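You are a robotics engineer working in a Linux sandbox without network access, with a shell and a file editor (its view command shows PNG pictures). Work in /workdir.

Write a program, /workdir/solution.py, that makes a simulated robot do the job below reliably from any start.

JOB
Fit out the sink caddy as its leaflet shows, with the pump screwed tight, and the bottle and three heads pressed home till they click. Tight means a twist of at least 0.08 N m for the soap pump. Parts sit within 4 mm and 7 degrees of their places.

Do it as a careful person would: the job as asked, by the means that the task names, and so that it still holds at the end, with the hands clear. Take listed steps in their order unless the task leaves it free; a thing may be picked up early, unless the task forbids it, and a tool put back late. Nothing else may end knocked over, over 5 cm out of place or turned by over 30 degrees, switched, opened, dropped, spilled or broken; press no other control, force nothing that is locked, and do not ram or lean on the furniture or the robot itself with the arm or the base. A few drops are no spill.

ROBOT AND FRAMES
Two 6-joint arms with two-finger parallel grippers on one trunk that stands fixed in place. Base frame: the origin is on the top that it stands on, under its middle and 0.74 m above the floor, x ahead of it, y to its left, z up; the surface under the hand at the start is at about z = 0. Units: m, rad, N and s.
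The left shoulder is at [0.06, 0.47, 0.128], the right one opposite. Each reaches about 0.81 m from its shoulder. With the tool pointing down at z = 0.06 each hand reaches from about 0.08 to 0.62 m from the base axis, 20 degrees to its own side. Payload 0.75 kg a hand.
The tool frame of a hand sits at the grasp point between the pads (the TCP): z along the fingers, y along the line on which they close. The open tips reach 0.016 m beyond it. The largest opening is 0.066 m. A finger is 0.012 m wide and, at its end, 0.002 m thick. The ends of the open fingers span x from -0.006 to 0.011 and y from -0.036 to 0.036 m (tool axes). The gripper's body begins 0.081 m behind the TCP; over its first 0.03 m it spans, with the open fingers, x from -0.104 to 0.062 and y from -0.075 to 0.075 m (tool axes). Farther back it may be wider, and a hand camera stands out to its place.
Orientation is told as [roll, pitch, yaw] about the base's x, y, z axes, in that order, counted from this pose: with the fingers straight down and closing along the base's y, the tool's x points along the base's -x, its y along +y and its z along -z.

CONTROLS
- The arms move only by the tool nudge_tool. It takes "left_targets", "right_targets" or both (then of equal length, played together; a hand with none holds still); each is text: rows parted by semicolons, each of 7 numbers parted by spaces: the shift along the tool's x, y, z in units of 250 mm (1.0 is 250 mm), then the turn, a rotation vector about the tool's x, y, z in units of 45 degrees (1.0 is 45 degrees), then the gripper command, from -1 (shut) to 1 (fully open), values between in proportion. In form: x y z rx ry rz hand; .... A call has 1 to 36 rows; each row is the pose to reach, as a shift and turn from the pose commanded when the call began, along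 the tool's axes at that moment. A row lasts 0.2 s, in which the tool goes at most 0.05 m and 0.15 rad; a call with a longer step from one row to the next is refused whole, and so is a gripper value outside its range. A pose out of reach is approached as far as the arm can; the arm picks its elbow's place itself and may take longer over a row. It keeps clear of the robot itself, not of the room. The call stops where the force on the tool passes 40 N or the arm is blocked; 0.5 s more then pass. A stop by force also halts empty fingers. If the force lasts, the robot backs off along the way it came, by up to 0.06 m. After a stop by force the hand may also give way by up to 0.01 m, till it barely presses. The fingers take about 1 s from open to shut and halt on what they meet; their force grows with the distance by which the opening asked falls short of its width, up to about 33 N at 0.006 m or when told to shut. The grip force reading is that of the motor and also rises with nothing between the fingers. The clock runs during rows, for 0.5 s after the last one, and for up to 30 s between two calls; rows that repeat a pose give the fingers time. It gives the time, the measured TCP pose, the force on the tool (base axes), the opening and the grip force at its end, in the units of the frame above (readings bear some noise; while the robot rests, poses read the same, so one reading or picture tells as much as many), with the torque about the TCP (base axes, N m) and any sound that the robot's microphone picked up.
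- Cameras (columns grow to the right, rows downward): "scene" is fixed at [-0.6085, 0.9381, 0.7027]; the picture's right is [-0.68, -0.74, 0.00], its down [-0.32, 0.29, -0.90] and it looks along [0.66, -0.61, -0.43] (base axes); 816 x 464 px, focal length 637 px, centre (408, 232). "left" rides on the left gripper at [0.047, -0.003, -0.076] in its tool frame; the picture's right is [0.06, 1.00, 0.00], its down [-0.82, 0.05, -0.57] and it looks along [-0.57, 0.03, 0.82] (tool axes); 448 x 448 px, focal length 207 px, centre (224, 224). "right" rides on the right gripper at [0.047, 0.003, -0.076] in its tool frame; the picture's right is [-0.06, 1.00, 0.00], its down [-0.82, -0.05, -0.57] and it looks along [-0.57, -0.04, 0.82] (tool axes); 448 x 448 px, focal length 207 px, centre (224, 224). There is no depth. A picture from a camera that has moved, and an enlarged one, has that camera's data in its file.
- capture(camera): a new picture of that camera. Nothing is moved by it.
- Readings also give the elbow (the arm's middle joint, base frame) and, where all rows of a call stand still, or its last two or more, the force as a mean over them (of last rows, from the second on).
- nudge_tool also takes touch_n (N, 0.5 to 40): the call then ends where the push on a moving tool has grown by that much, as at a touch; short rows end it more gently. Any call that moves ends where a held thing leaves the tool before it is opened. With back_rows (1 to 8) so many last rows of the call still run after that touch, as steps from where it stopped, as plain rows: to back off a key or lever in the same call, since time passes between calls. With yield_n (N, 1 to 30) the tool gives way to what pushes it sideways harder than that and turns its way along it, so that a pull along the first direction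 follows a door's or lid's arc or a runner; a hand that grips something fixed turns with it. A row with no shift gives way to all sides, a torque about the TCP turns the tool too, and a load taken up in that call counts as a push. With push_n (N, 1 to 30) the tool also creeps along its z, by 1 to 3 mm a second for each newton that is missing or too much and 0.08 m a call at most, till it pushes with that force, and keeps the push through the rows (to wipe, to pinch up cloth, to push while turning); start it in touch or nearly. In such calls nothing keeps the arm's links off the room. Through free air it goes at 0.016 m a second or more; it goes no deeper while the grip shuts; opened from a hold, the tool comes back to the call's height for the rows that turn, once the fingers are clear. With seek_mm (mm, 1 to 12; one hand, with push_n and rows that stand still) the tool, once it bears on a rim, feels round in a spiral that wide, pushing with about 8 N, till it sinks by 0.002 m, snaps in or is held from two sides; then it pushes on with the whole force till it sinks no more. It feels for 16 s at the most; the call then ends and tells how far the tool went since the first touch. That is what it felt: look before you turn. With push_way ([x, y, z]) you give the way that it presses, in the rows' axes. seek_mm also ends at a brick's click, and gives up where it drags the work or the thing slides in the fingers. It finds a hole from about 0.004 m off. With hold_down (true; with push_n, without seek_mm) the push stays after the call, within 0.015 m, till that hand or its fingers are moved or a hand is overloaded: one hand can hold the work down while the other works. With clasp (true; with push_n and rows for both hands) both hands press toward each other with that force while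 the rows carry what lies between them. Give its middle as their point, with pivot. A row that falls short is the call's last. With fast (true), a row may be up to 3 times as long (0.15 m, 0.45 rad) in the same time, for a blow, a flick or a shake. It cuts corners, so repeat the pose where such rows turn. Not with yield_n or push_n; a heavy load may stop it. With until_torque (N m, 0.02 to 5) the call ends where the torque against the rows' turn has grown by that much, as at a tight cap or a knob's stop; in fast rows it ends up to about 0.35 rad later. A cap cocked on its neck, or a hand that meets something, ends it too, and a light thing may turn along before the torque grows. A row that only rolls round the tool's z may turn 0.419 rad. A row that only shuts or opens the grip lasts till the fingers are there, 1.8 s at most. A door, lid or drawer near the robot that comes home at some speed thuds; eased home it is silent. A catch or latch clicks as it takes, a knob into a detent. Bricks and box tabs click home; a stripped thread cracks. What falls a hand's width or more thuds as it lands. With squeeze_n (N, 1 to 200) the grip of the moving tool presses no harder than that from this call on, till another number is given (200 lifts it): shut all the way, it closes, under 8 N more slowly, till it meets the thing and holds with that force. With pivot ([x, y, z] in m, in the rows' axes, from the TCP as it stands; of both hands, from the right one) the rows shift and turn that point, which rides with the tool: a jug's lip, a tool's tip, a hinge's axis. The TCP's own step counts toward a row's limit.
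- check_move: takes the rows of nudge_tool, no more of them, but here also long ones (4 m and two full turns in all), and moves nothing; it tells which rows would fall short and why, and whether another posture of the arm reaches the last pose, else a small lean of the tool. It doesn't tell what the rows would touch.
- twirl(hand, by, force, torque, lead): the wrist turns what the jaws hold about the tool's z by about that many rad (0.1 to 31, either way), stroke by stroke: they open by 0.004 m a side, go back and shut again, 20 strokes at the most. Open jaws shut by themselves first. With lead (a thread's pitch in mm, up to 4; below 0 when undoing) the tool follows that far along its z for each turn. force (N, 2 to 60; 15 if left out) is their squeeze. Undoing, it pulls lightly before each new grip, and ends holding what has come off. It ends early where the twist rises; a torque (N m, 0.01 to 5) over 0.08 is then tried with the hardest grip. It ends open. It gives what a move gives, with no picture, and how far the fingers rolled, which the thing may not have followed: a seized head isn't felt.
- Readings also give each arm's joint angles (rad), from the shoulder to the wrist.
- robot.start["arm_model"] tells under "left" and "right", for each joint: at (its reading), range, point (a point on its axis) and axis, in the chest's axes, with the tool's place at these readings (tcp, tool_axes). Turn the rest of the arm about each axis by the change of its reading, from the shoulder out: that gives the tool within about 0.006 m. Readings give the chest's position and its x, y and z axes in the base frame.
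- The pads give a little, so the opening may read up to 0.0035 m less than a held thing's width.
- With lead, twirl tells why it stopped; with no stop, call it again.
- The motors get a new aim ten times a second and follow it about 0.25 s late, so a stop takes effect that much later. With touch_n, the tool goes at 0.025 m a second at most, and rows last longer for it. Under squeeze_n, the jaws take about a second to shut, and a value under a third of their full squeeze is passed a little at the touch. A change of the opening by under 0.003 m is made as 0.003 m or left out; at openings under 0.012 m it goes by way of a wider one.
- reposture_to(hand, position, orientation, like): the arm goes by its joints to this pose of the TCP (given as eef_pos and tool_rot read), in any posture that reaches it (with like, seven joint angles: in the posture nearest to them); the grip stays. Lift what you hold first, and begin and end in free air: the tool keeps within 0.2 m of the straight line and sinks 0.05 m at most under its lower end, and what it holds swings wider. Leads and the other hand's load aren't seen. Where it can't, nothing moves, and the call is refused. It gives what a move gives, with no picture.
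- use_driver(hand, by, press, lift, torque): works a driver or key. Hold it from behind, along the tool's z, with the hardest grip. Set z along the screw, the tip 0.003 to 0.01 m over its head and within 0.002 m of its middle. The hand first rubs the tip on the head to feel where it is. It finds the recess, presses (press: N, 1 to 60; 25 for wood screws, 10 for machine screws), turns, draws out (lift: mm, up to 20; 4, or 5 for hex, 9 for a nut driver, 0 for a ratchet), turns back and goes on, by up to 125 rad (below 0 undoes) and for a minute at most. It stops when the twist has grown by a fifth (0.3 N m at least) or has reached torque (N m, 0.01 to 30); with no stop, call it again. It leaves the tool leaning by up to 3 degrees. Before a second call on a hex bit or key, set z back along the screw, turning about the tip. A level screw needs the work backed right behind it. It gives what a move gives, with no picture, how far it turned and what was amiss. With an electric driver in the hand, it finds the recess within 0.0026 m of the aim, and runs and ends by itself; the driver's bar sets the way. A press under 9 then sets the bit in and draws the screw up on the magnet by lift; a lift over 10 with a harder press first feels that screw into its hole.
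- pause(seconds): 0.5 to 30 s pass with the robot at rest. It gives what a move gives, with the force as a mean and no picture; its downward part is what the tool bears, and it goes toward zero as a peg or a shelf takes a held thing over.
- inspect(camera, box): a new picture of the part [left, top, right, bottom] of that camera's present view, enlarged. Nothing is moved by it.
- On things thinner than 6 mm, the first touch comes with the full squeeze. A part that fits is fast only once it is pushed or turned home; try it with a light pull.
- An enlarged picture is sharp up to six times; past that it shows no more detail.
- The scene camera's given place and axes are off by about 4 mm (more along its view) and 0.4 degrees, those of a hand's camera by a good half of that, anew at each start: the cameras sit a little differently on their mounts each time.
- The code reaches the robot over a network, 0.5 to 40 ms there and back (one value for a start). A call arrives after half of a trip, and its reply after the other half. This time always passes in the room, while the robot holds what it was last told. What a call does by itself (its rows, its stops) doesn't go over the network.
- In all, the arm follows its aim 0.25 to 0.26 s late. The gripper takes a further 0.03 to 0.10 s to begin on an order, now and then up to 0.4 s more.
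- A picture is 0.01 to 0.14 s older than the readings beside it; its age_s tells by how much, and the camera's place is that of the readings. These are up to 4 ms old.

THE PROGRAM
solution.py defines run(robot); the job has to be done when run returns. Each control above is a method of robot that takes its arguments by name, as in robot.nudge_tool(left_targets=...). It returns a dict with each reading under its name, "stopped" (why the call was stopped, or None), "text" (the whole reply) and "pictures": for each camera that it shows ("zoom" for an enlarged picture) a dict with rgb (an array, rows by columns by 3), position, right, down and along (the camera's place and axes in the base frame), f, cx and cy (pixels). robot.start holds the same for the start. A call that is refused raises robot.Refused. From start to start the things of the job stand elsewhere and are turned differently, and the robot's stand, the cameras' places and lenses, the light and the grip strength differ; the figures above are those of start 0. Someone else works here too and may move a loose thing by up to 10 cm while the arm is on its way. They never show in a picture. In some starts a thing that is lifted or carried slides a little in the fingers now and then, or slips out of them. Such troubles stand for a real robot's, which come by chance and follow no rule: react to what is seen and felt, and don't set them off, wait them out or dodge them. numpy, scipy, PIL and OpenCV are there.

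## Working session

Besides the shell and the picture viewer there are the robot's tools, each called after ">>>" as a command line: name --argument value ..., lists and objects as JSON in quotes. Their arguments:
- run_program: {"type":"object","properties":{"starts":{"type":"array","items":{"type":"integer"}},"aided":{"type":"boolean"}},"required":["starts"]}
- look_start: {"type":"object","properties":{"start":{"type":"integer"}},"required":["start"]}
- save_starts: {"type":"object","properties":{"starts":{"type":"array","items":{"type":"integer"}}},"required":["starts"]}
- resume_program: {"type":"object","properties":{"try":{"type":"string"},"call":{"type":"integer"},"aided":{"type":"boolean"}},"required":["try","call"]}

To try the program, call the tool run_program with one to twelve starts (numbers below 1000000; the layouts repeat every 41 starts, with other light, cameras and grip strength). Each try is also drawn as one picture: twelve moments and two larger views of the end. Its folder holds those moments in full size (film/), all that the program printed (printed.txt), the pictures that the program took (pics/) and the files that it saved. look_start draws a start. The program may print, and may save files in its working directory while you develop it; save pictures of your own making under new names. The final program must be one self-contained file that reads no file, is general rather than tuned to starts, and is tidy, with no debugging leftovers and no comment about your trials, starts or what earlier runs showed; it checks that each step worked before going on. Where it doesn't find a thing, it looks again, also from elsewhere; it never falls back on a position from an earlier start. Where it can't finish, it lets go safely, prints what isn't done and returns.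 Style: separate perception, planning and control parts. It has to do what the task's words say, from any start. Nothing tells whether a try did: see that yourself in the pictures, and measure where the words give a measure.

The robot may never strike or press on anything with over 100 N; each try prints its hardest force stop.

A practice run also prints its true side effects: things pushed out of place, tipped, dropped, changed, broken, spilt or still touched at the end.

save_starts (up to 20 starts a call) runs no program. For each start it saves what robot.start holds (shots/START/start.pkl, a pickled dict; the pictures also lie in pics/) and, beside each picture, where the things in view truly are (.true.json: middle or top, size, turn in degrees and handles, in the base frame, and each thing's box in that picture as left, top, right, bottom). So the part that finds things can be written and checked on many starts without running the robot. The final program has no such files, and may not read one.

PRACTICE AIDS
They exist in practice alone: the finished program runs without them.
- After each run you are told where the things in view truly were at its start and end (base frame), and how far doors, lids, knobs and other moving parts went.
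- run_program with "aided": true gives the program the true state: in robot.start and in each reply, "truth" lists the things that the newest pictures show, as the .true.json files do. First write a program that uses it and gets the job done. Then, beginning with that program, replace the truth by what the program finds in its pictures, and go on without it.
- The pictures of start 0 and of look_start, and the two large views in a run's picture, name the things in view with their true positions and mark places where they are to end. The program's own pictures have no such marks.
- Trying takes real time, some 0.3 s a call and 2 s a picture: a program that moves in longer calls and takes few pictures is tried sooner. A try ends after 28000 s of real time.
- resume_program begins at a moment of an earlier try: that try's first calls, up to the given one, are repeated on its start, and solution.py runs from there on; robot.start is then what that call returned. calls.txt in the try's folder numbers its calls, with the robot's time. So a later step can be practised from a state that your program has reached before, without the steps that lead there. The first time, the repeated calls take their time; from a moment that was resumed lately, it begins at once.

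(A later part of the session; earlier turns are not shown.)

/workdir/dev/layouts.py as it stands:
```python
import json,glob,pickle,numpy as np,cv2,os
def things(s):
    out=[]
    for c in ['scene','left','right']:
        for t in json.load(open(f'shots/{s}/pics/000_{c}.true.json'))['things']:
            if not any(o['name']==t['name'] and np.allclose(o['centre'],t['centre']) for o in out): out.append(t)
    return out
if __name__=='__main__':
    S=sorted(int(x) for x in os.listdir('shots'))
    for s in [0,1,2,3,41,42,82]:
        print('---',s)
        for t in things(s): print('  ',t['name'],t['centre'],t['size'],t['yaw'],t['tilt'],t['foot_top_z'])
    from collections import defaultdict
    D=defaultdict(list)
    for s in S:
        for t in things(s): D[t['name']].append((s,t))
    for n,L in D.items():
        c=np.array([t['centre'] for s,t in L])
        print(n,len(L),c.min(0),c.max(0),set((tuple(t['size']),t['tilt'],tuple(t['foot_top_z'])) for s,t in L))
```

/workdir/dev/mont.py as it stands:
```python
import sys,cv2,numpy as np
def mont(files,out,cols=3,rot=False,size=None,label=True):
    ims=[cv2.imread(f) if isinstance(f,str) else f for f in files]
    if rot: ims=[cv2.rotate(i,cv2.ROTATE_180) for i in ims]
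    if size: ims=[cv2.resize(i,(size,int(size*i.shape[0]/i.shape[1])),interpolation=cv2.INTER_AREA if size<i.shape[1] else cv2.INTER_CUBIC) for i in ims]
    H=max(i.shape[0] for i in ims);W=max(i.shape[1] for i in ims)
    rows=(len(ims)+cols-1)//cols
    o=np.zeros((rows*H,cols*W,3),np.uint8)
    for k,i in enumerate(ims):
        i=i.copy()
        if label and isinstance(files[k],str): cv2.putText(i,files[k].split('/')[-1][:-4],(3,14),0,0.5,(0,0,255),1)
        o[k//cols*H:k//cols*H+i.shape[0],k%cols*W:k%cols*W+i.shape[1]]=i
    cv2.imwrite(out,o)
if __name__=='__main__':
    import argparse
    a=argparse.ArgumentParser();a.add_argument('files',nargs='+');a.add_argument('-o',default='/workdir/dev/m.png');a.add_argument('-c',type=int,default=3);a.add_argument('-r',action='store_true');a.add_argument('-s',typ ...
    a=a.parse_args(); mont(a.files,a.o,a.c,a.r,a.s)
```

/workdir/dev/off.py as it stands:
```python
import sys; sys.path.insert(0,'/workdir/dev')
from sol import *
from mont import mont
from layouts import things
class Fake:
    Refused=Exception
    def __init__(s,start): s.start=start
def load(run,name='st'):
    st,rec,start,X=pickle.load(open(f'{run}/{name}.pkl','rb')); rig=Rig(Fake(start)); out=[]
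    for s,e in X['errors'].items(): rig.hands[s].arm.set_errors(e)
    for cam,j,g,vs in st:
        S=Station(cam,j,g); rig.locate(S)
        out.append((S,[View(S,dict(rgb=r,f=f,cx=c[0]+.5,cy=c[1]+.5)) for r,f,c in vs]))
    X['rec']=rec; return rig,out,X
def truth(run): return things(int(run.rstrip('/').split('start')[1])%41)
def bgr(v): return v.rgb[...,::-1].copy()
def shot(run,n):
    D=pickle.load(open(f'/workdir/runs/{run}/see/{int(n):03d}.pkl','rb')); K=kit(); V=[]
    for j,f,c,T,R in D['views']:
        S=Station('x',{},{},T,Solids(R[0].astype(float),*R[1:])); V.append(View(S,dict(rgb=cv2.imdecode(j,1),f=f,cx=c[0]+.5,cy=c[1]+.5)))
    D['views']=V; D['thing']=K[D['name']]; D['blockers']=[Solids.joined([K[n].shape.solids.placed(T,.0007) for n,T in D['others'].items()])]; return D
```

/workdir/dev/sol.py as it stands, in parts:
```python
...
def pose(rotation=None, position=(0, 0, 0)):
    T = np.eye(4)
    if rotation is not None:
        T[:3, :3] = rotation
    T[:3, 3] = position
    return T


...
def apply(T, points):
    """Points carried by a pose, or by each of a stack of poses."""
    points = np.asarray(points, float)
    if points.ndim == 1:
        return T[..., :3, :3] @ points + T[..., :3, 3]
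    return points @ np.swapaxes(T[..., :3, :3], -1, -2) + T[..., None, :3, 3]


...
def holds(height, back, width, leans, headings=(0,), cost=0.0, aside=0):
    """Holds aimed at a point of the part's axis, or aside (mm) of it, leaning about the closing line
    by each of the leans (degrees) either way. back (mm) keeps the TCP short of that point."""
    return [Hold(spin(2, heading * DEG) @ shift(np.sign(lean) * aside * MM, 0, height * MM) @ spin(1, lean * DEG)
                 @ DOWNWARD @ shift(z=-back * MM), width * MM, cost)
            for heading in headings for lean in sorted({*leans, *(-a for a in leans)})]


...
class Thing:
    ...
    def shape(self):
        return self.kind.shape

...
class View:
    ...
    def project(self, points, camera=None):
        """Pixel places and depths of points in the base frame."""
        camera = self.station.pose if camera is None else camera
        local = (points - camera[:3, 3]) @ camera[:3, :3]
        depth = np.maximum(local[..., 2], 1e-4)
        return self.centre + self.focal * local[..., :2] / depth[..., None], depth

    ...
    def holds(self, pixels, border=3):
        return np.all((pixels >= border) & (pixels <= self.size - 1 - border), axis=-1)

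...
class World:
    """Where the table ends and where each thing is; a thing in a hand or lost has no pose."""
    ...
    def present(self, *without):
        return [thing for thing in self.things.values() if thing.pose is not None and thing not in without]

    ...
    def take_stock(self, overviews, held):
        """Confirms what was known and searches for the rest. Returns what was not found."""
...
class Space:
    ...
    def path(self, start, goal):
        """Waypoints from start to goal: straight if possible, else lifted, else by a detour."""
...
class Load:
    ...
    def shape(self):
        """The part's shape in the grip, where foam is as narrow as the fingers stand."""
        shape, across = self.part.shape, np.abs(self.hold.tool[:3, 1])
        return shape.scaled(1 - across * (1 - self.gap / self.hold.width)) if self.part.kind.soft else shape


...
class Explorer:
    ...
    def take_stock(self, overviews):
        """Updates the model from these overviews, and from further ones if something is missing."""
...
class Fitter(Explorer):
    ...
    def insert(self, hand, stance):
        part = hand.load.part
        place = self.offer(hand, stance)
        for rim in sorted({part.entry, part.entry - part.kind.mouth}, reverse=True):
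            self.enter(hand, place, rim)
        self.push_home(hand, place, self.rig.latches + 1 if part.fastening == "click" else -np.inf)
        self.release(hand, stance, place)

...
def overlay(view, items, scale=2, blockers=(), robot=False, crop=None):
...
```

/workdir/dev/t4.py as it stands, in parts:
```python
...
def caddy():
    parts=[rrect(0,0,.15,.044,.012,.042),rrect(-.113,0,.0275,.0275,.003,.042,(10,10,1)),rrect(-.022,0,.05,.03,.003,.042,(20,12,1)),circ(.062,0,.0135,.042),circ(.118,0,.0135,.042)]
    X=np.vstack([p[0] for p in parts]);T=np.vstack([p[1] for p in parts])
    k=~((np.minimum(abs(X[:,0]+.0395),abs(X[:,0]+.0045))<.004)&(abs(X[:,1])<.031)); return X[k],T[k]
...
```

```bash
cd /workdir && f() { sed -n "$2p" runs/056_start$1/log.txt | cut -c1-140 | grep -v "caddy sup\|check_move"; echo; }; f 3 1,20; f 3 50,100 | grep -v "confirm.* 1.0 \|bear"; f 3 140,152; f 3 210,222
```

```text
calibration [14, 13] [1.7 1.8 1.2 1.2 2.4 3.2 0.8 3.3 0.9 1.8 2.1 1.  2.4 2.3 1.9 1.2 1.4 1.9 3.4 4.  1.  2.5 3.3 1.8 1.1 1.6 3.3]
   confirm caddy 0.98 5.71 0.9
   seek leaflet [604.99 200.12 132.51]
   seek block [409.17 394.87  33.99]
   confirm first divider 0.91 0.38 0.0
   seek first divider [409.29 395.22  31.64]
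   confirm second divider 0.09 0.45 0.0
   seek second divider [681.08  41.64   1.9 ]
   seek bottle [298.29 389.83  26.8 ]
   seek blue pad [ 51.35 167.68  12.4 ]
   seek yellow pad [204.55  70.38  12.4 ]
   seek red pad [186.49 220.71  12.4 ]
   seek cup head [161.92  -9.39  20.01]
   seek cup handle [ 457.74 -245.47   63.5 ]
   seek dish head [ 400.99 -287.72   21.65]
   seek pump [424.8   79.09  17.  ]
   seek dish handle [ 405.7  -159.63   53.5 ]
   seek pump head [ 223.34 -134.52   10.36]
CHECKPOINT first divider 116 t 170.8 cpu 21
   route first divider seat 0.03

  [9] snap down
  [12] first divider sup 0.98 seen 504 moved [-0.2 -0.1 -0.8] mm [ 0.1 -0.4  0.1] deg
   misfit [-0.54  0.96  0.57]
CHECKPOINT released 168 t 262.2 cpu 27
CHECKPOINT second divider 168 t 262.2 cpu 27
TROUBLE 168 no way was found to bring the second divider to its place
   confirm caddy 0.9 3.25 0.87
   confirm leaflet 0.6 1.01 0.89
   confirm block 0.14 1.98 -0.06
   confirm bottle 0.97 0.72 0.86
   confirm blue pad 0.69 0.73 0.58
   confirm yellow pad 0.84 0.92 0.68
   confirm red pad 0.66 0.79 0.61
   confirm cup head 0.71 1.94 1.0
   confirm cup handle 0.95 0.6 0.91
   confirm dish head 0.65 0.73 0.63
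   confirm pump 0.76 1.52 0.77
   confirm dish handle 0.91 0.77 0.83
   confirm pump head 0.9 0.73 0.61
   seek block [409.15 325.22  34.01]
CHECKPOINT second divider 228 t 326.9 cpu 34
TROUBLE 228 no way was found to bring the second divider to its place
   confirm caddy 0.95 7.09 0.91
   confirm leaflet 0.0 0 0.95
   confirm block 0.76 3.28 0.96
   confirm second divider 0.0 0 0.0
   confirm bottle 0.92 0.61 0.85
   confirm blue pad 0.63 0.88 0.62
   confirm yellow pad 0.92 1.59 0.67
   confirm red pad 0.65 1.12 0.62
   confirm cup head 0.73 1.8 0.99
   confirm cup handle 0.78 0.96 0.97
   confirm dish head 0.62 1.06 0.69
   confirm pump 0.85 1.07 0.82
   confirm dish handle 0.82 1.01 0.91
   confirm pump head 0.85 0.8 0.54
   seek leaflet None
   confirm second divider 0.97 0.3 0.42
   seek second divider [408.31 370.08  30.82]
   confirm caddy 0.95 11.15 0.88
   confirm block 0.81 5.41 0.93
   confirm second divider 0.94 0.52 0.54
   confirm bottle 0.94 1.8 0.85
   confirm blue pad 0.68 1.44 0.61
   confirm yellow pad 0.91 2.51 0.67
   confirm red pad 0.71 2.2 0.63

  [24] second divider sup 0.97 seen 414 moved [-0.6 -0.  -0.3] mm [-0.  -0.6 -0. ] deg
   misfit [-0.27  0.66  0.65]
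CHECKPOINT released 392 t 524.2 cpu 49
CHECKPOINT bottle 392 t 524.2 cpu 49
   route bottle seat 0.72
   pick left lean 48 up 0.0 cost 0.24 [294.97 404.55  28.81]
  [25] bottle sup 0.19 seen 378 moved [ 2.1 -7.4  0. ] mm [-0.   0.   3.1] deg
TROUBLE 395 the bottle is not where it was expected
   confirm caddy 0.93 3.36 0.86
   confirm leaflet 0.5 1.89 0.86
   confirm block 0.85 2.39 0.92

   eased in [-0.15 -0.39 -0.27] [ 0.4 -0.4 -1.5]
   grasp gap 0.033
  [39] pump in the hand sup 0.93 seen 352 moved [ 0.1  0.  -0.9] mm [-0.1  0.5 -0. ] deg
CHECKPOINT picked 524 t 708.8 cpu 65
   route pump table 2.56
   table left lean 0 up 0.0 cost 0.0 [258.19 360.5   26.  ]
  [40] pump in the hand sup 0.95 seen 342 moved [-0.  -0.  -0.2] mm [-0.2  0.1  0.1] deg
   set down miss [ 1.35 -0.11  1.04] [ 0.8 -1.   1.5]
  [41] pump sup 0.36 seen 362 moved [-3.   5.7  0. ] mm [ 0.  -0.  -0.3] deg
TROUBLE 534 the pump is not where it was expected
   confirm caddy 0.94 2.25 0.67
   confirm leaflet 0.78 0.4 0.83
   confirm block 0.86 2.21 0.97
```

```bash
cd /workdir && f() { sed -n "$2p" runs/056_start$1/log.txt | cut -c1-140 | grep -v "caddy sup\|check_move"; echo; }; f 5 144,156; f 5 288,303; f 5 498,509;  f 5 576,586; f 6 246,254; f 6 312,324; f 7 136,144; f 22 138,150; f 22 385,393
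```

```text
  [40] bottle sup 0.98 seen 1345 moved [ 1.1 -0.2 -0.2] mm [ 0.  -0.   0.1] deg
   misfit [-0.07  0.44  0.29]
CHECKPOINT released 293 t 432.0 cpu 39
CHECKPOINT pump 293 t 432.0 cpu 39
   route pump table 3.82
   pick left lean 0 up 0.0 cost 0.64 [416.43 179.56  23.  ]
  [41] pump sup 0.91 seen 328 moved [ 0.1 -0.4 -0. ] mm [ 0.   0.  -0.2] deg
  [42] pump sup 0.88 seen 312 moved [-0.1 -0.  -0. ] mm [ 0.   0.  -0.1] deg
   call 307 nudge_tool stopped in row 4 (left hand): the force on the tool passed its limit at 42 N (the readings are from after the stop); 
TROUBLE 307 stopped in row 4 (left hand): the force on the tool passed its limit at 42 N (the readings are from after the stop); the command
   confirm caddy 0.85 4.0 0.71
   confirm leaflet 0.0 0 0.85

   turn 0.3 [420.68  35.69 115.16] [-1.2 -0.9 -3.4] 0.21
  [65] bottle sup 1.00 seen 252 moved [-0.2  0.3 -0.2] mm [0.1 1.4 0.2] deg
  [66] pump sup 0.83 seen 464 moved [ 0.2  0.  -0.5] mm [0.  0.1 0.1] deg
   misfit [-0.91  0.83  0.98]
CHECKPOINT pump head 587 t 814.8 cpu 60
   route pump head seat 1.49
   pick right lean 30 up 0.0 cost 1.18 [ 133.59 -223.1    19.21]
  [67] pump head sup 1.00 seen 206 moved [ 0.3  1.  -0. ] mm [-0.  -0.   0.4] deg
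  [68] pump head sup 0.98 seen 202 moved [0.1 0.2 0. ] mm [0.  0.  0.1] deg
   call 599 nudge_tool stopped in row 3 (right hand): the force on the tool passed its limit at 40 N (the readings are from after the stop);
TROUBLE 599 stopped in row 3 (right hand): the force on the tool passed its limit at 40 N (the readings are from after the stop); the comman
   confirm caddy 0.88 3.6 0.78
   confirm block 0.78 1.8 0.97

CHECKPOINT released 906 t 1253.2 cpu 87
CHECKPOINT blue pad 906 t 1253.2 cpu 87
   route blue pad table 2.0
   pick left lean 36 up 0.0 cost 0.31 [191.01 305.03  20.49]
  [130] blue pad sup 0.87 seen 302 moved [-6.8 -1.6 -0. ] mm [0.  0.  0.7] deg
  [131] blue pad sup 0.83 seen 264 moved [-0.9  0.  -0. ] mm [-0.   0.  -0.4] deg
   eased in [ 1.29 -0.19  0.75] [ 8.2 -2.7 14.1]
   grasp gap 0.0587
TROUBLE 923 the fingers did not get hold of the blue pad
   confirm caddy 0.9 3.03 0.71
   confirm leaflet 0.58 0.44 0.91

  [150] yellow pad in the hand sup 0.98 seen 116 moved [0.5 3.  1.6] mm [ 0.6  0.1 -0.1] deg
CHECKPOINT picked 1105 t 1517.5 cpu 103
   route yellow pad table 1.7
   table left lean 42 up 0.0 cost 0.22 [ 103.35 -134.21   75.43]
  [151] yellow pad in the hand sup 0.98 seen 120 moved [-0.8 -1.4 -5.4] mm [-0.3 -0.1  0.3] deg
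   set down miss [-1.17 -1.09  2.27] [-0.7 -1.5  4. ]
  [152] yellow pad sup 0.39 seen 150 moved [-3.5 -3.8  0. ] mm [-0.  -0.   0.8] deg
TROUBLE 1117 the yellow pad is not where it was expected
   confirm caddy 0.79 0.52 0.66
   confirm leaflet 0.0 0 0.87
   confirm block 0.76 1.79 0.97

CHECKPOINT pump head 424 t 628.7 cpu 44
   route pump head seat 0.29
   pick left lean 0 up 0.0 cost 0.26 [171.06 -16.35  20.01]
  [60] pump head sup 0.98 seen 164 moved [ 0.2  0.2 -0. ] mm [0.  0.  0.3] deg
  [61] pump head sup 0.08 seen 174 moved [0.7 0.2 0. ] mm [-0.   0.  -1.4] deg
TROUBLE 430 the pump head is not where it was expected
   confirm caddy 0.93 3.47 0.81
   confirm leaflet 1.0 0.19 0.82

  [74] pump head sup 0.96 seen 731 moved [-0.1  0.4 -0.4] mm [0.3 0.6 0.2] deg
   misfit [0.17 0.79 1.21]
CHECKPOINT released 593 t 819.1 cpu 60
CHECKPOINT dish handle 593 t 819.1 cpu 60
   route dish handle seat 0.21
   pick right lean 15 up 0.0 cost 0.1 [456.37 -27.65  72.99]
  [75] dish handle sup 0.99 seen 358 moved [-0.1 -0.2  0. ] mm [-0.   0.   0.4] deg
  [76] dish handle sup 1.00 seen 348 moved [0.2 0.1 0. ] mm [-0.   0.  -0.8] deg
   eased in [ 0.09 -1.12 -5.35] [ 3.   3.5 -1.2]
TROUBLE 605 the fingers met something on their way in
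   confirm caddy 0.9 3.09 0.74
   confirm leaflet 0.93 0.44 0.92

CHECKPOINT picked 276 t 425.9 cpu 44
   route pump table 2.57
   table right lean 0 up 0.0 cost 0.0 [ 159.5  -296.81   26.  ]
  [39] pump in the hand sup 0.90 seen 312 moved [-0.  -0.1  0.1] mm [0.1 0.1 0.1] deg
   set down miss [0.59 1.02 1.22] [-1.5 -1.6 12.3]
  [40] pump sup 0.13 seen 342 moved [ 1.6 -1.3 -0. ] mm [ 0.   0.  -4.3] deg
TROUBLE 286 the pump is not where it was expected
   confirm caddy 0.88 3.36 0.68
   confirm leaflet 1.0 0.05 0.84

  [41] pump sup 0.92 seen 384 moved [-0.4 -0.  -0. ] mm [-0.   0.   0.1] deg
  [42] pump sup 0.91 seen 372 moved [ 0.  -0.4 -0. ] mm [-0.  0. -0.] deg
   eased in [-0.21  1.26 -1.14] [ 0.6 -0.6  0.2]
   grasp gap 0.033
  [43] pump in the hand sup 0.92 seen 344 moved [-0.  -0.2 -0.3] mm [-0.5  0.4 -0.1] deg
CHECKPOINT picked 306 t 457.2 cpu 46
   route pump seat 1.55
   seat left lean 70 up 0.0 cost 1.55 [330.33  10.33 106.68]
   call 307 nudge_tool stopped in row 6 (left hand): the held thing left the tool; the commanded pose is now the measured one {'stopped in r
TROUBLE 307 stopped in row 6 (left hand): the held thing left the tool; the commanded pose is now the measured one
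   confirm caddy 0.9 3.52 0.64
   confirm leaflet 0.71 0.49 0.87

CHECKPOINT dish head 722 t 1022.1 cpu 74
   route dish head seat 0.05
   pick right lean 0 up 0.0 cost 0.04 [ 531.52 -525.04   30.  ]
  [98] dish head sup 0.74 seen 198 moved [-0.1 -1.2 -0. ] mm [-0.   0.   3.5] deg
  [99] dish head sup 0.00 seen 192 moved [-0.1 -0.7 -0. ] mm [ 0. -0. -0.] deg
TROUBLE 729 the dish head is not where it was expected
   confirm caddy 0.9 3.1 0.71
   confirm leaflet 1.0 0.35 0.88
```

```bash
cd /workdir && python3 - <<'EOF'
import sys; sys.path.insert(0,'dev')
from layouts import things
for t in things(3):
    if 'block' in t['name'] or 'divider' in t['name'] or 'bottle' in t['name'] or 'leaflet' in t['name']: print(t['name'],t['centre'],t['yaw'])
for t in things(5): print(t['name'],t['centre'],t['yaw'])
EOF
cat dev/src/40_detection.py; sed -n 20,47p dev/src/10_shapes.py
```

```text
caddy divider [0.394, 0.44, 0.032] -78.0
caddy divider [0.404, 0.396, 0.032] -78.0
dish soap bottle [0.293, 0.39, 0.027] 103.0
packing block [0.404, 0.396, 0.034] -78.0
caddy leaflet [0.6, 0.201, 0.133] -87.0
sink caddy [0.383, -0.07, 0.021] -107.0
caddy divider [0.513, 0.296, 0.032] -108.0
caddy divider [0.499, 0.253, 0.032] -108.0
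washing-up pad [0.152, 0.304, 0.013] -154.0
washing-up pad [0.375, 0.348, 0.013] 61.0
washing-up pad [0.203, -0.105, 0.013] -113.0
dish brush handle [0.297, -0.332, 0.054] -91.0
cup brush handle [0.34, -0.352, 0.064] -89.0
dish soap bottle [0.109, 0.093, 0.027] -122.0
soap pump [0.448, 0.174, 0.017] -13.0
pump head [0.13, -0.234, 0.011] -101.0
dish brush head [0.347, -0.493, 0.022] -145.0
cup brush head [0.233, -0.318, 0.02] -89.0
packing block [0.499, 0.253, 0.034] -108.0
caddy leaflet [0.617, -0.126, 0.133] -88.0


# ======================================================================================
# Perception: finding things by their colours and silhouettes
# ======================================================================================

# Each paint is a line in the space of log(R/G), log(B/G) and log(G), counted from the table's colour.
PAINTS = {"table": ((0, 0, -0.5), (0, 0, 0.4)), "white": ((0.12, 0.1, -0.45), (0.12, 0.1, 0.7)),
          "black": ((0.08, 0.07, -2.5), (0.08, 0.07, -0.85)), "tan": ((0.27, -0.13, -1), (0.24, -0.08, 0.1)),
          "yellow": ((0.2, -0.35, 0.1), (0.38, -1.3, -0.3)), "orange": ((0.48, -0.4, -0.3), (0.7, -1.3, -0.4)),
          "red": ((0.5, 0.08, -0.4), (1.4, 0.08, -1.1)), "pink": ((0.48, 0.28, -0.4), (1.5, 0.92, -1.3)),
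          "blue": ((0, 0.38, -0.55), (-0.25, 0.7, -1.1)), "sky": ((0.02, 0.2, 0.1), (-0.3, 0.4, -0.8))}
TABLE, EXPLAINED = 0, len(PAINTS)


def paint_map(view):
    """For each 2 x 2 pixels of the picture the number of the nearest paint."""
    small = cv2.resize(view.rgb.astype(np.float32), None, fx=0.5, fy=0.5, interpolation=cv2.INTER_AREA)
    red, green, blue = np.moveaxis(np.log(cv2.GaussianBlur(small, (0, 0), 0.5) + 8), -1, 0)
    colour = np.dstack([red - green, blue - green, green])
    table = (2 * green - red - blue > 0.15) & (np.abs(red - blue) < 0.3) & (green > 4)
    colour -= np.median(colour[table], 0) if table.mean() > 0.04 else np.float32([-0.16, -0.08, 4.95])
    scale = np.float32([1, 1, 0.15])
    gaps = []
    for first, last in np.float32(list(PAINTS.values())) * scale:
        offset, run = colour * scale - first, last - first
        gaps.append(length(offset - np.clip(offset @ run / (run @ run), 0, 1)[..., None] * run))
    return np.argmin(gaps, 0).astype(np.uint8)


@lru_cache(None)
def painted_skin(shape, paints):
    """Points on a shape, their normals, and what each paint seen there says for it (-1 to 1)."""
    points, normals = shape.skin(shape.radius / (7 if len(shape.pieces) < 3 else 13))
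    merits = np.full((len(shape.pieces), len(PAINTS) + 1), -0.5)
    merits[:, TABLE], merits[:, EXPLAINED] = -1, 0
    for merit, names in zip(merits, itertools.cycle(paints)):
        for rank, name in enumerate(names.split()):
            merit[list(PAINTS).index(name)] = 0.5 if rank else 1
    return points - 1.5 * MM * normals, normals, merits[shape.solids.distance(points).argmin(1)]


class Scan:
    """The paints in some views. What is explained (the robot, things found) is struck out."""

    def __init__(self, views):
        self.paints = {view: paint_map(view) for view in views}
        self.ground = {}
        for view, paints in self.paints.items():
            rows, columns = np.indices(np.array(paints.shape) // 2).reshape(2, -1)
            rays = view.rays(4 * np.c_[columns, rows] + 1.5)
            self.ground[view] = view.eye + rays * view.eye[2] / np.maximum(-rays[:, 2:], 0.02)
            self.strike_out(view, view.station.robot.hide(self.ground[view], view.eye))

    def strike_out(self, view, covered):
        covered = cv2.dilate(covered.reshape(len(self.paints[view]) // 2, -1).astype(np.uint8), np.ones((2, 2)))
        self.paints[view][np.kron(covered, np.ones((2, 2), np.uint8)) > 0] = EXPLAINED

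    def explain(self, shape, T, grow=3 * MM):
        solids = shape.solids.placed(T, grow)
        for view in self.facing(apply(T, shape.centre), shape.radius + grow):
            self.strike_out(view, solids.hide(self.ground[view], view.eye))

    def confine(self, edges):
        """Strikes out all that lies beyond the table."""
        for view, ground in self.ground.items():
            self.strike_out(view, ~on_the_table(ground, edges))

    def facing(self, point, radius):
        return [view for view in self.paints if view.holds(view.project(point)[0], -radius / view.pixel_size(point))
                and (point - view.eye) @ view.station.pose[:3, 2] > -radius]

    def at(self, view, pixels, image=None, outside=EXPLAINED):
        image = self.paints[view] if image is None else image
        cells = (np.clip(pixels, 0, view.size - 1) / 2).astype(int)
        return np.where(view.holds(pixels, 0), image[cells[..., 1], cells[..., 0]], outside)

    def table_edges(self):
        """The y of the table's right and left edge."""
        x, y = np.arange(0.17, 0.45, 0.01), np.arange(-0.85, 0.85, 0.005)
        points = np.stack(np.broadcast_arrays(x[:, None], y, 0.0), -1)
        paints = np.concatenate([self.at(view, view.project(points)[0]) for view in self.paints])
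        table = np.sum(paints == TABLE, 0) > 0.4 * np.sum(paints != EXPLAINED, 0) + 3
        table = np.convolve(table, np.ones(5), "same") > 2.5
        return min(y[table].min(initial=0), NARROWEST[0]), max(y[table].max(initial=0), NARROWEST[1])

    def score(self, thing, poses):
        """How much of the pictures speaks for the thing at each of the poses, and how much speaks at all."""
        points, normals, merits = painted_skin(thing.shape, thing.paints)
        placed = apply(poses, points)
        normals = normals @ np.swapaxes(poses[:, :3, :3], 1, 2)
        total, weight = np.zeros((2, len(poses)))
        for view in self.facing(placed[0].mean(0), thing.shape.radius):
            paints = self.at(view, view.project(placed)[0])
            sight = view.eye - placed
            share = np.maximum(np.sum(sight * normals, -1), 0) / np.maximum(length(sight), 0.05) ** 3
            total += np.sum(share * merits[np.arange(len(points)), paints], 1)
            weight += np.sum(share * np.where(paints == EXPLAINED, 0.1 * view.holds(view.project(placed)[0]), 1), 1)
        return total, weight + 1e-9

    def likeness(self, thing, T):
        return np.divide(*self.score(thing, T[None]))[0]

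    def seeds(self, thing, piece, height, edges):
        """Places on the table where most views show the main paint of a piece at this height."""
        x, y = np.arange(-0.06, 0.72, 5 * MM), np.arange(*edges, 5 * MM)
        points = np.stack(np.broadcast_arrays(x[:, None], y, height), -1)
        paint = list(PAINTS).index(thing.paints[piece % len(thing.paints)].split()[0])
        paints = np.array([self.at(view, view.project(points)[0]) for view in self.paints])
        votes = np.float32(np.sum(paints == paint, 0) / (np.sum(paints != EXPLAINED, 0) + 1.0))
        size = thing.shape.solids.radii[piece] / (5 * MM)
        votes = cv2.GaussianBlur(votes, (0, 0), 0.3 * size)
        peaks = np.argwhere((votes == cv2.dilate(votes, np.ones((9, 9)))) & (votes > max(0.05, 0.45 * votes.max())))
        return [points[i, j] for i, j in sorted(peaks, key=lambda peak: -votes[tuple(peak)])[:3]]

    def climb(self, thing, heart, poses):
        """Moves each of the poses to where it scores best; returns the best few with their scores."""
        step = thing.shape.radius / 4
        for keep in (99, 16, 10, 6, 6, 6, 6):
            moves = [shift(*step * way) for way in np.array([(0, 0), (1, 0), (-1, 0), (0, 1), (0, -1)])]
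            tries = np.array(moves)[:, None] @ poses
            if keep <= 10:
                turn = [0, 0, 0, 0, 0, 1.2 * step / thing.shape.radius]
                turned = [[nudged(T @ shift(*heart), way * np.array(turn)) @ shift(*-heart) for T in poses] for way in (1, -1)]
                tries = np.concatenate([tries, turned])
            scores = self.score(thing, tries.reshape(-1, 4, 4))[0].reshape(len(tries), -1)
            order = np.argsort(-scores.max(0))[:keep]
            poses, scores = tries[scores.argmax(0)[order], order], scores.max(0)[order]
            step *= 0.7
        return poses, scores

    def search(self, thing, edges, blockers):
        """The thing's pose on the table as a fitted guess, or None."""
        shape, found = thing.shape, []
        piece = int(np.argmax([np.ptp(cloud, axis=0).prod() for cloud in shape.clouds]))
        heart = shape.solids.centres[piece]
        for rest in thing.kind.rests:
            centred = shift(*-apply(rest, heart)[:2]) @ rest
            turned = spin(2, np.arange(0, 360 / thing.kind.repeats(rest), 15) * DEG) @ centred
            for seed in self.seeds(thing, piece, apply(rest, heart)[2], edges):
                poses, scores = self.climb(thing, heart, shift(*seed[:2]) @ turned)
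                found.append((scores[0], poses[0]))
        best, merit = None, 0.0
        for score, T in sorted(found, key=lambda entry: -entry[0])[:3]:
            if score > 0.4 * max(entry[0] for entry in found):
                guess = refit(thing, T, self.facing(apply(T, shape.centre), 0), blockers, 0.15 * shape.radius, True)
                likeness = self.likeness(thing, guess.pose)
                guess.likeness = likeness  #DEV
                if likeness > 0.25 and guess.support > 0.4 and likeness + guess.support > merit:
                    best, merit = guess, likeness + guess.support
        return best


def on_the_table(points, edges):
    x, y = points[..., 0], points[..., 1]
    return (x > -0.055) & (x < 0.76) & (y > edges[0] + 8 * MM) & (y < edges[1] - 8 * MM)


def refit(thing, T, views, blockers, reach, either_way=False):
    """Fits a thing that rests on the table within reach of T; either_way also tries it end for end."""
    shape, starts = thing.shape, [T]
    if either_way and thing.kind.repeats(T) == 1:
        middle = apply(T, shape.centre)
        starts.append(shift(*middle) @ spin(2, np.pi) @ shift(*-middle) @ T)
    guesses = [Guess(shape, start, on_table(reach, reach / shape.radius)) for start in starts]
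    for guess in guesses:
        fit([guess], views, narrowing(reach), blockers)
    return max(guesses, key=lambda guess: guess.support + 0.03 * (guess is guesses[0]))


def narrowing(reach):
    return np.geomspace(max(reach, 2.5 * MM), 1.5 * MM, 3 + (reach > 5 * MM))
def handle(top):
    return Shape([loft((0, 9.8), (2.2, 12.85), (40.4, 12.85), (56, 8.4)), loft((56, 8.4), (top - 24, 8.4)),
                  loft((top - 24, 8.4), (top - 12, 10.95)), loft((top - 12, 5.4), (top - 3, 5.4), (top, 3.5))])


CADDY = Shape([loft((0, 150, 44, 12), (42, 150, 44, 12))],
              [ring(42, 27.5, 27.5, 3, count=16) + [BOTTLE_X, 0, 0], pad_well()]
              + [ring(42, 13.5) + [x, 0, 0] for x in HOLE_X])
BLOCK = Shape([loft((0, 75, 44, 6), (24, 75, 44, 6)), loft((24, 20), (68, 20), at=shift(50))],
              [ring(68, 4.5) + [50, 0, 0]])
LEAFLET = Shape([corners(*[(x, y, z) for x in (-210, 210) for y, z in ((-96, 2), (-93, 0), (49, 265), (52, 263))]),
                 box((-210, 210), (-93, 96), (0, 2))])
DIVIDER = Shape([rounded(0, 56, 1.9, 34.4, 1.5, 1.5)])
BOTTLE = Shape([rounded(0, 81.8, 26.8, 26.8, 5, 5), loft((81.8, 11.9), (96, 11.9))], [ring(96, 9)])
PUMP = Shape([loft((0, 1), (3, 3), (62, 3)), loft((62, 17), (82, 17)), loft((82, 8), (92, 8)),
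              loft((92, 4.6), (101, 4.6), (104, 2.5))])
PUMP_HEAD = Shape([loft((0, 12.9), (20.7, 12.9)), rounded(12, 19.5, 15, 4.9, 1.2, 1.2, at=shift(24.8))])
DISH_HANDLE, CUP_HANDLE = handle(107), handle(127)
DISH_HEAD = Shape([loft((0, 15.1), (20.6, 15.1)), loft((20.6, 20.7), (25.6, 20.7)),
                   loft((25.6, 18.6), (42.1, 20.8), (42.7, 20.64), (43.14, 20.2), (43.3, 19.6))])
CUP_HEAD = Shape([loft((0, 15), (17, 15)), loft((17, 17), (20.5, 20), (54, 20), (60, 14))])
PAD = Shape([rounded(-12.4, 12.4, 42.3, 27.6, 6.5, 6, at=shift(z=42.5) @ spin(1, np.pi / 2))])

FINGER = Shape([corners((-6, 0, 16.5), (6, 0, 16.5), (-6, 2, 16.5), (6, 2, 16.5), *[
    (x, y, z) for x, z in ((-25, -54), (27, -48), (-19, -70), (19, -70)) for y in (8, 26)])])
PALM = Shape([box((-19, 19), (-75, 75), (-95, -70)), box((-35, 25), (-20, 20), (-135, -95)),
              box((-30, 25), (-36, 36), (-200, -135)), box((38, 63), (-12, 12), (-91, -67)),
              box((-112, -35), (-23, 23), (-138, -95))])
```

```bash
cd /workdir && ls dev; cat dev/see.py; cat > dev/t30.py <<'EOF'
from off import *
run=sys.argv[1]; rig,out,X=load('/workdir/runs/'+run, sys.argv[2] if len(sys.argv)>2 else 'st1')
W=World(); W.caddy.pose=X['caddy']
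import sol
sol.LOG=lambda *a: print(*a)
W.take_stock([v for s,v in out],[])
for t in W.present(): print(t.name,apply(t.pose,t.shape.centre)*1e3, np.degrees(np.arctan2(t.pose[1,0],t.pose[0,0])).round())
name=sys.argv[3] if len(sys.argv)>3 else 'block'
t=W.things[name]; V=[w for s,v in out for w in v[1:] if w.holds(w.project(t.pose[:3,3])[0],0)]
ims=[overlay(v,[(x.shape,x.pose) for x in W.present()],1) for v in V[:8]]
while len(ims)%4: ims.append(ims[0]*0)
cv2.imwrite('/workdir/dev/m.png',np.vstack([np.hstack(ims[i:i+4]) for i in range(0,len(ims),4)]))
EOF
rm -f dev/m.png; cd dev && python3 t30.py 056_start3
```

```text
__pycache__
base0.py
build.py
devtools.py
geo0.py
layouts.py
leaf.py
lg.sh
m.png
meas.py
mont.py
mv.py
off.py
plan.py
plan0.png
plan1.png
planall.sh
resume.txt
see.py
sol.py
src
st0.pkl
st4.pkl
st9.pkl
sub.py
t1.py
t10.py
t11.py
t12.py
t13.py
t14.py
t15.py
t16.py
t17.py
t2.py
t20.py
t21.py
t22.py
t23.py
t24.py
t25.py
t3.py
t30.py
t31.py
t32.py
t33.py
t34.py
t35.py
t4.py
t40.py
t5.py
t6.py
t7.py
t8.py
x1.py
x10.py
x11.py
x12.py
x13.py
x2.py
x3.py
x4.py
x5.py
x6.py
x7.py
x8.py
x9.py
from off import *
# usage: see.py RUN 12 13c ... [-f first pose] ; writes dev/m.png
a=sys.argv[1:]; run=glob.glob('/workdir/runs/%03d_start*%s'%(int(a[0].split('_')[0]),a[0].split('_')[1] if '_' in a[0] else ''))
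run=[r for r in run if '_' not in a[0] or r.endswith('start'+a[0].split('_')[1])][0].split('/')[-1]; ims=[]; first='-f' in a
for x in a[1:]:
    if x[0]=='-': continue
    n=int(x.rstrip('abcd')); k='abcd'.index(x[-1]) if x[-1] in 'abcd' else 0
    if os.path.exists(f'/workdir/runs/{run}/see/{n:03d}.jpg'): ims.append(cv2.imread(f'/workdir/runs/{run}/see/{n:03d}.jpg')); continue
    D=shot(run,n); im=overlay(D['views'][k],[(D['thing'].shape.scaled(D['scale']) if np.abs(D.get('scale',np.ones(3))-1).max()>.01 else D['thing'].shape,D['first' if first else 'pose'])],2,D['blockers']); cv2.putText(im,x,(5,30),0,1,(0,0,255),2); ims.append(im)
mont(ims,'/workdir/dev/m.png',min(len(ims),3 if len(ims)>4 else 2),size=450 if len(ims)>4 else 560)
   confirm caddy 0.98 5.71 0.9
   seek leaflet [604.99 200.12 132.51]
   seek block [409.17 394.87  33.99]
   confirm first divider 0.91 0.38 0.0
   seek first divider [409.29 395.22  31.64]
   confirm second divider 0.09 0.45 0.0
   seek second divider [681.08  41.64   1.9 ]
   seek bottle [298.29 389.83  26.8 ]
   seek blue pad [ 51.35 167.68  12.4 ]
   seek yellow pad [204.55  70.38  12.4 ]
   seek red pad [186.49 220.71  12.4 ]
   seek cup head [161.92  -9.39  20.01]
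   seek cup handle [ 457.74 -245.47   63.5 ]
   seek dish head [ 400.99 -287.72   21.65]
   seek pump [424.8   79.09  17.  ]
   seek dish handle [ 405.7  -159.63   53.5 ]
   seek pump head [ 223.34 -134.52   10.36]
caddy [320.73 122.32  21.04] -90.0
leaflet [604.99 200.12 132.51] -87.0
block [409.17 394.87  33.99] 102.0
first divider [409.29 395.22  31.64] 102.0
second divider [681.08  41.64   1.9 ] -179.0
bottle [298.29 389.83  26.8 ] -151.0
pump [424.8   79.09  17.  ] -179.0
pump head [ 223.34 -134.52   10.36] 115.0
dish handle [ 405.7  -159.63   53.5 ] 5.0
cup handle [ 457.74 -245.47   63.5 ] -11.0
dish head [ 400.99 -287.72   21.65] -3.0
cup head [161.92  -9.39  20.01] 5.0
blue pad [ 51.35 167.68  12.4 ] 73.0
yellow pad [204.55  70.38  12.4 ] -17.0
red pad [186.49 220.71  12.4 ] 167.0
```

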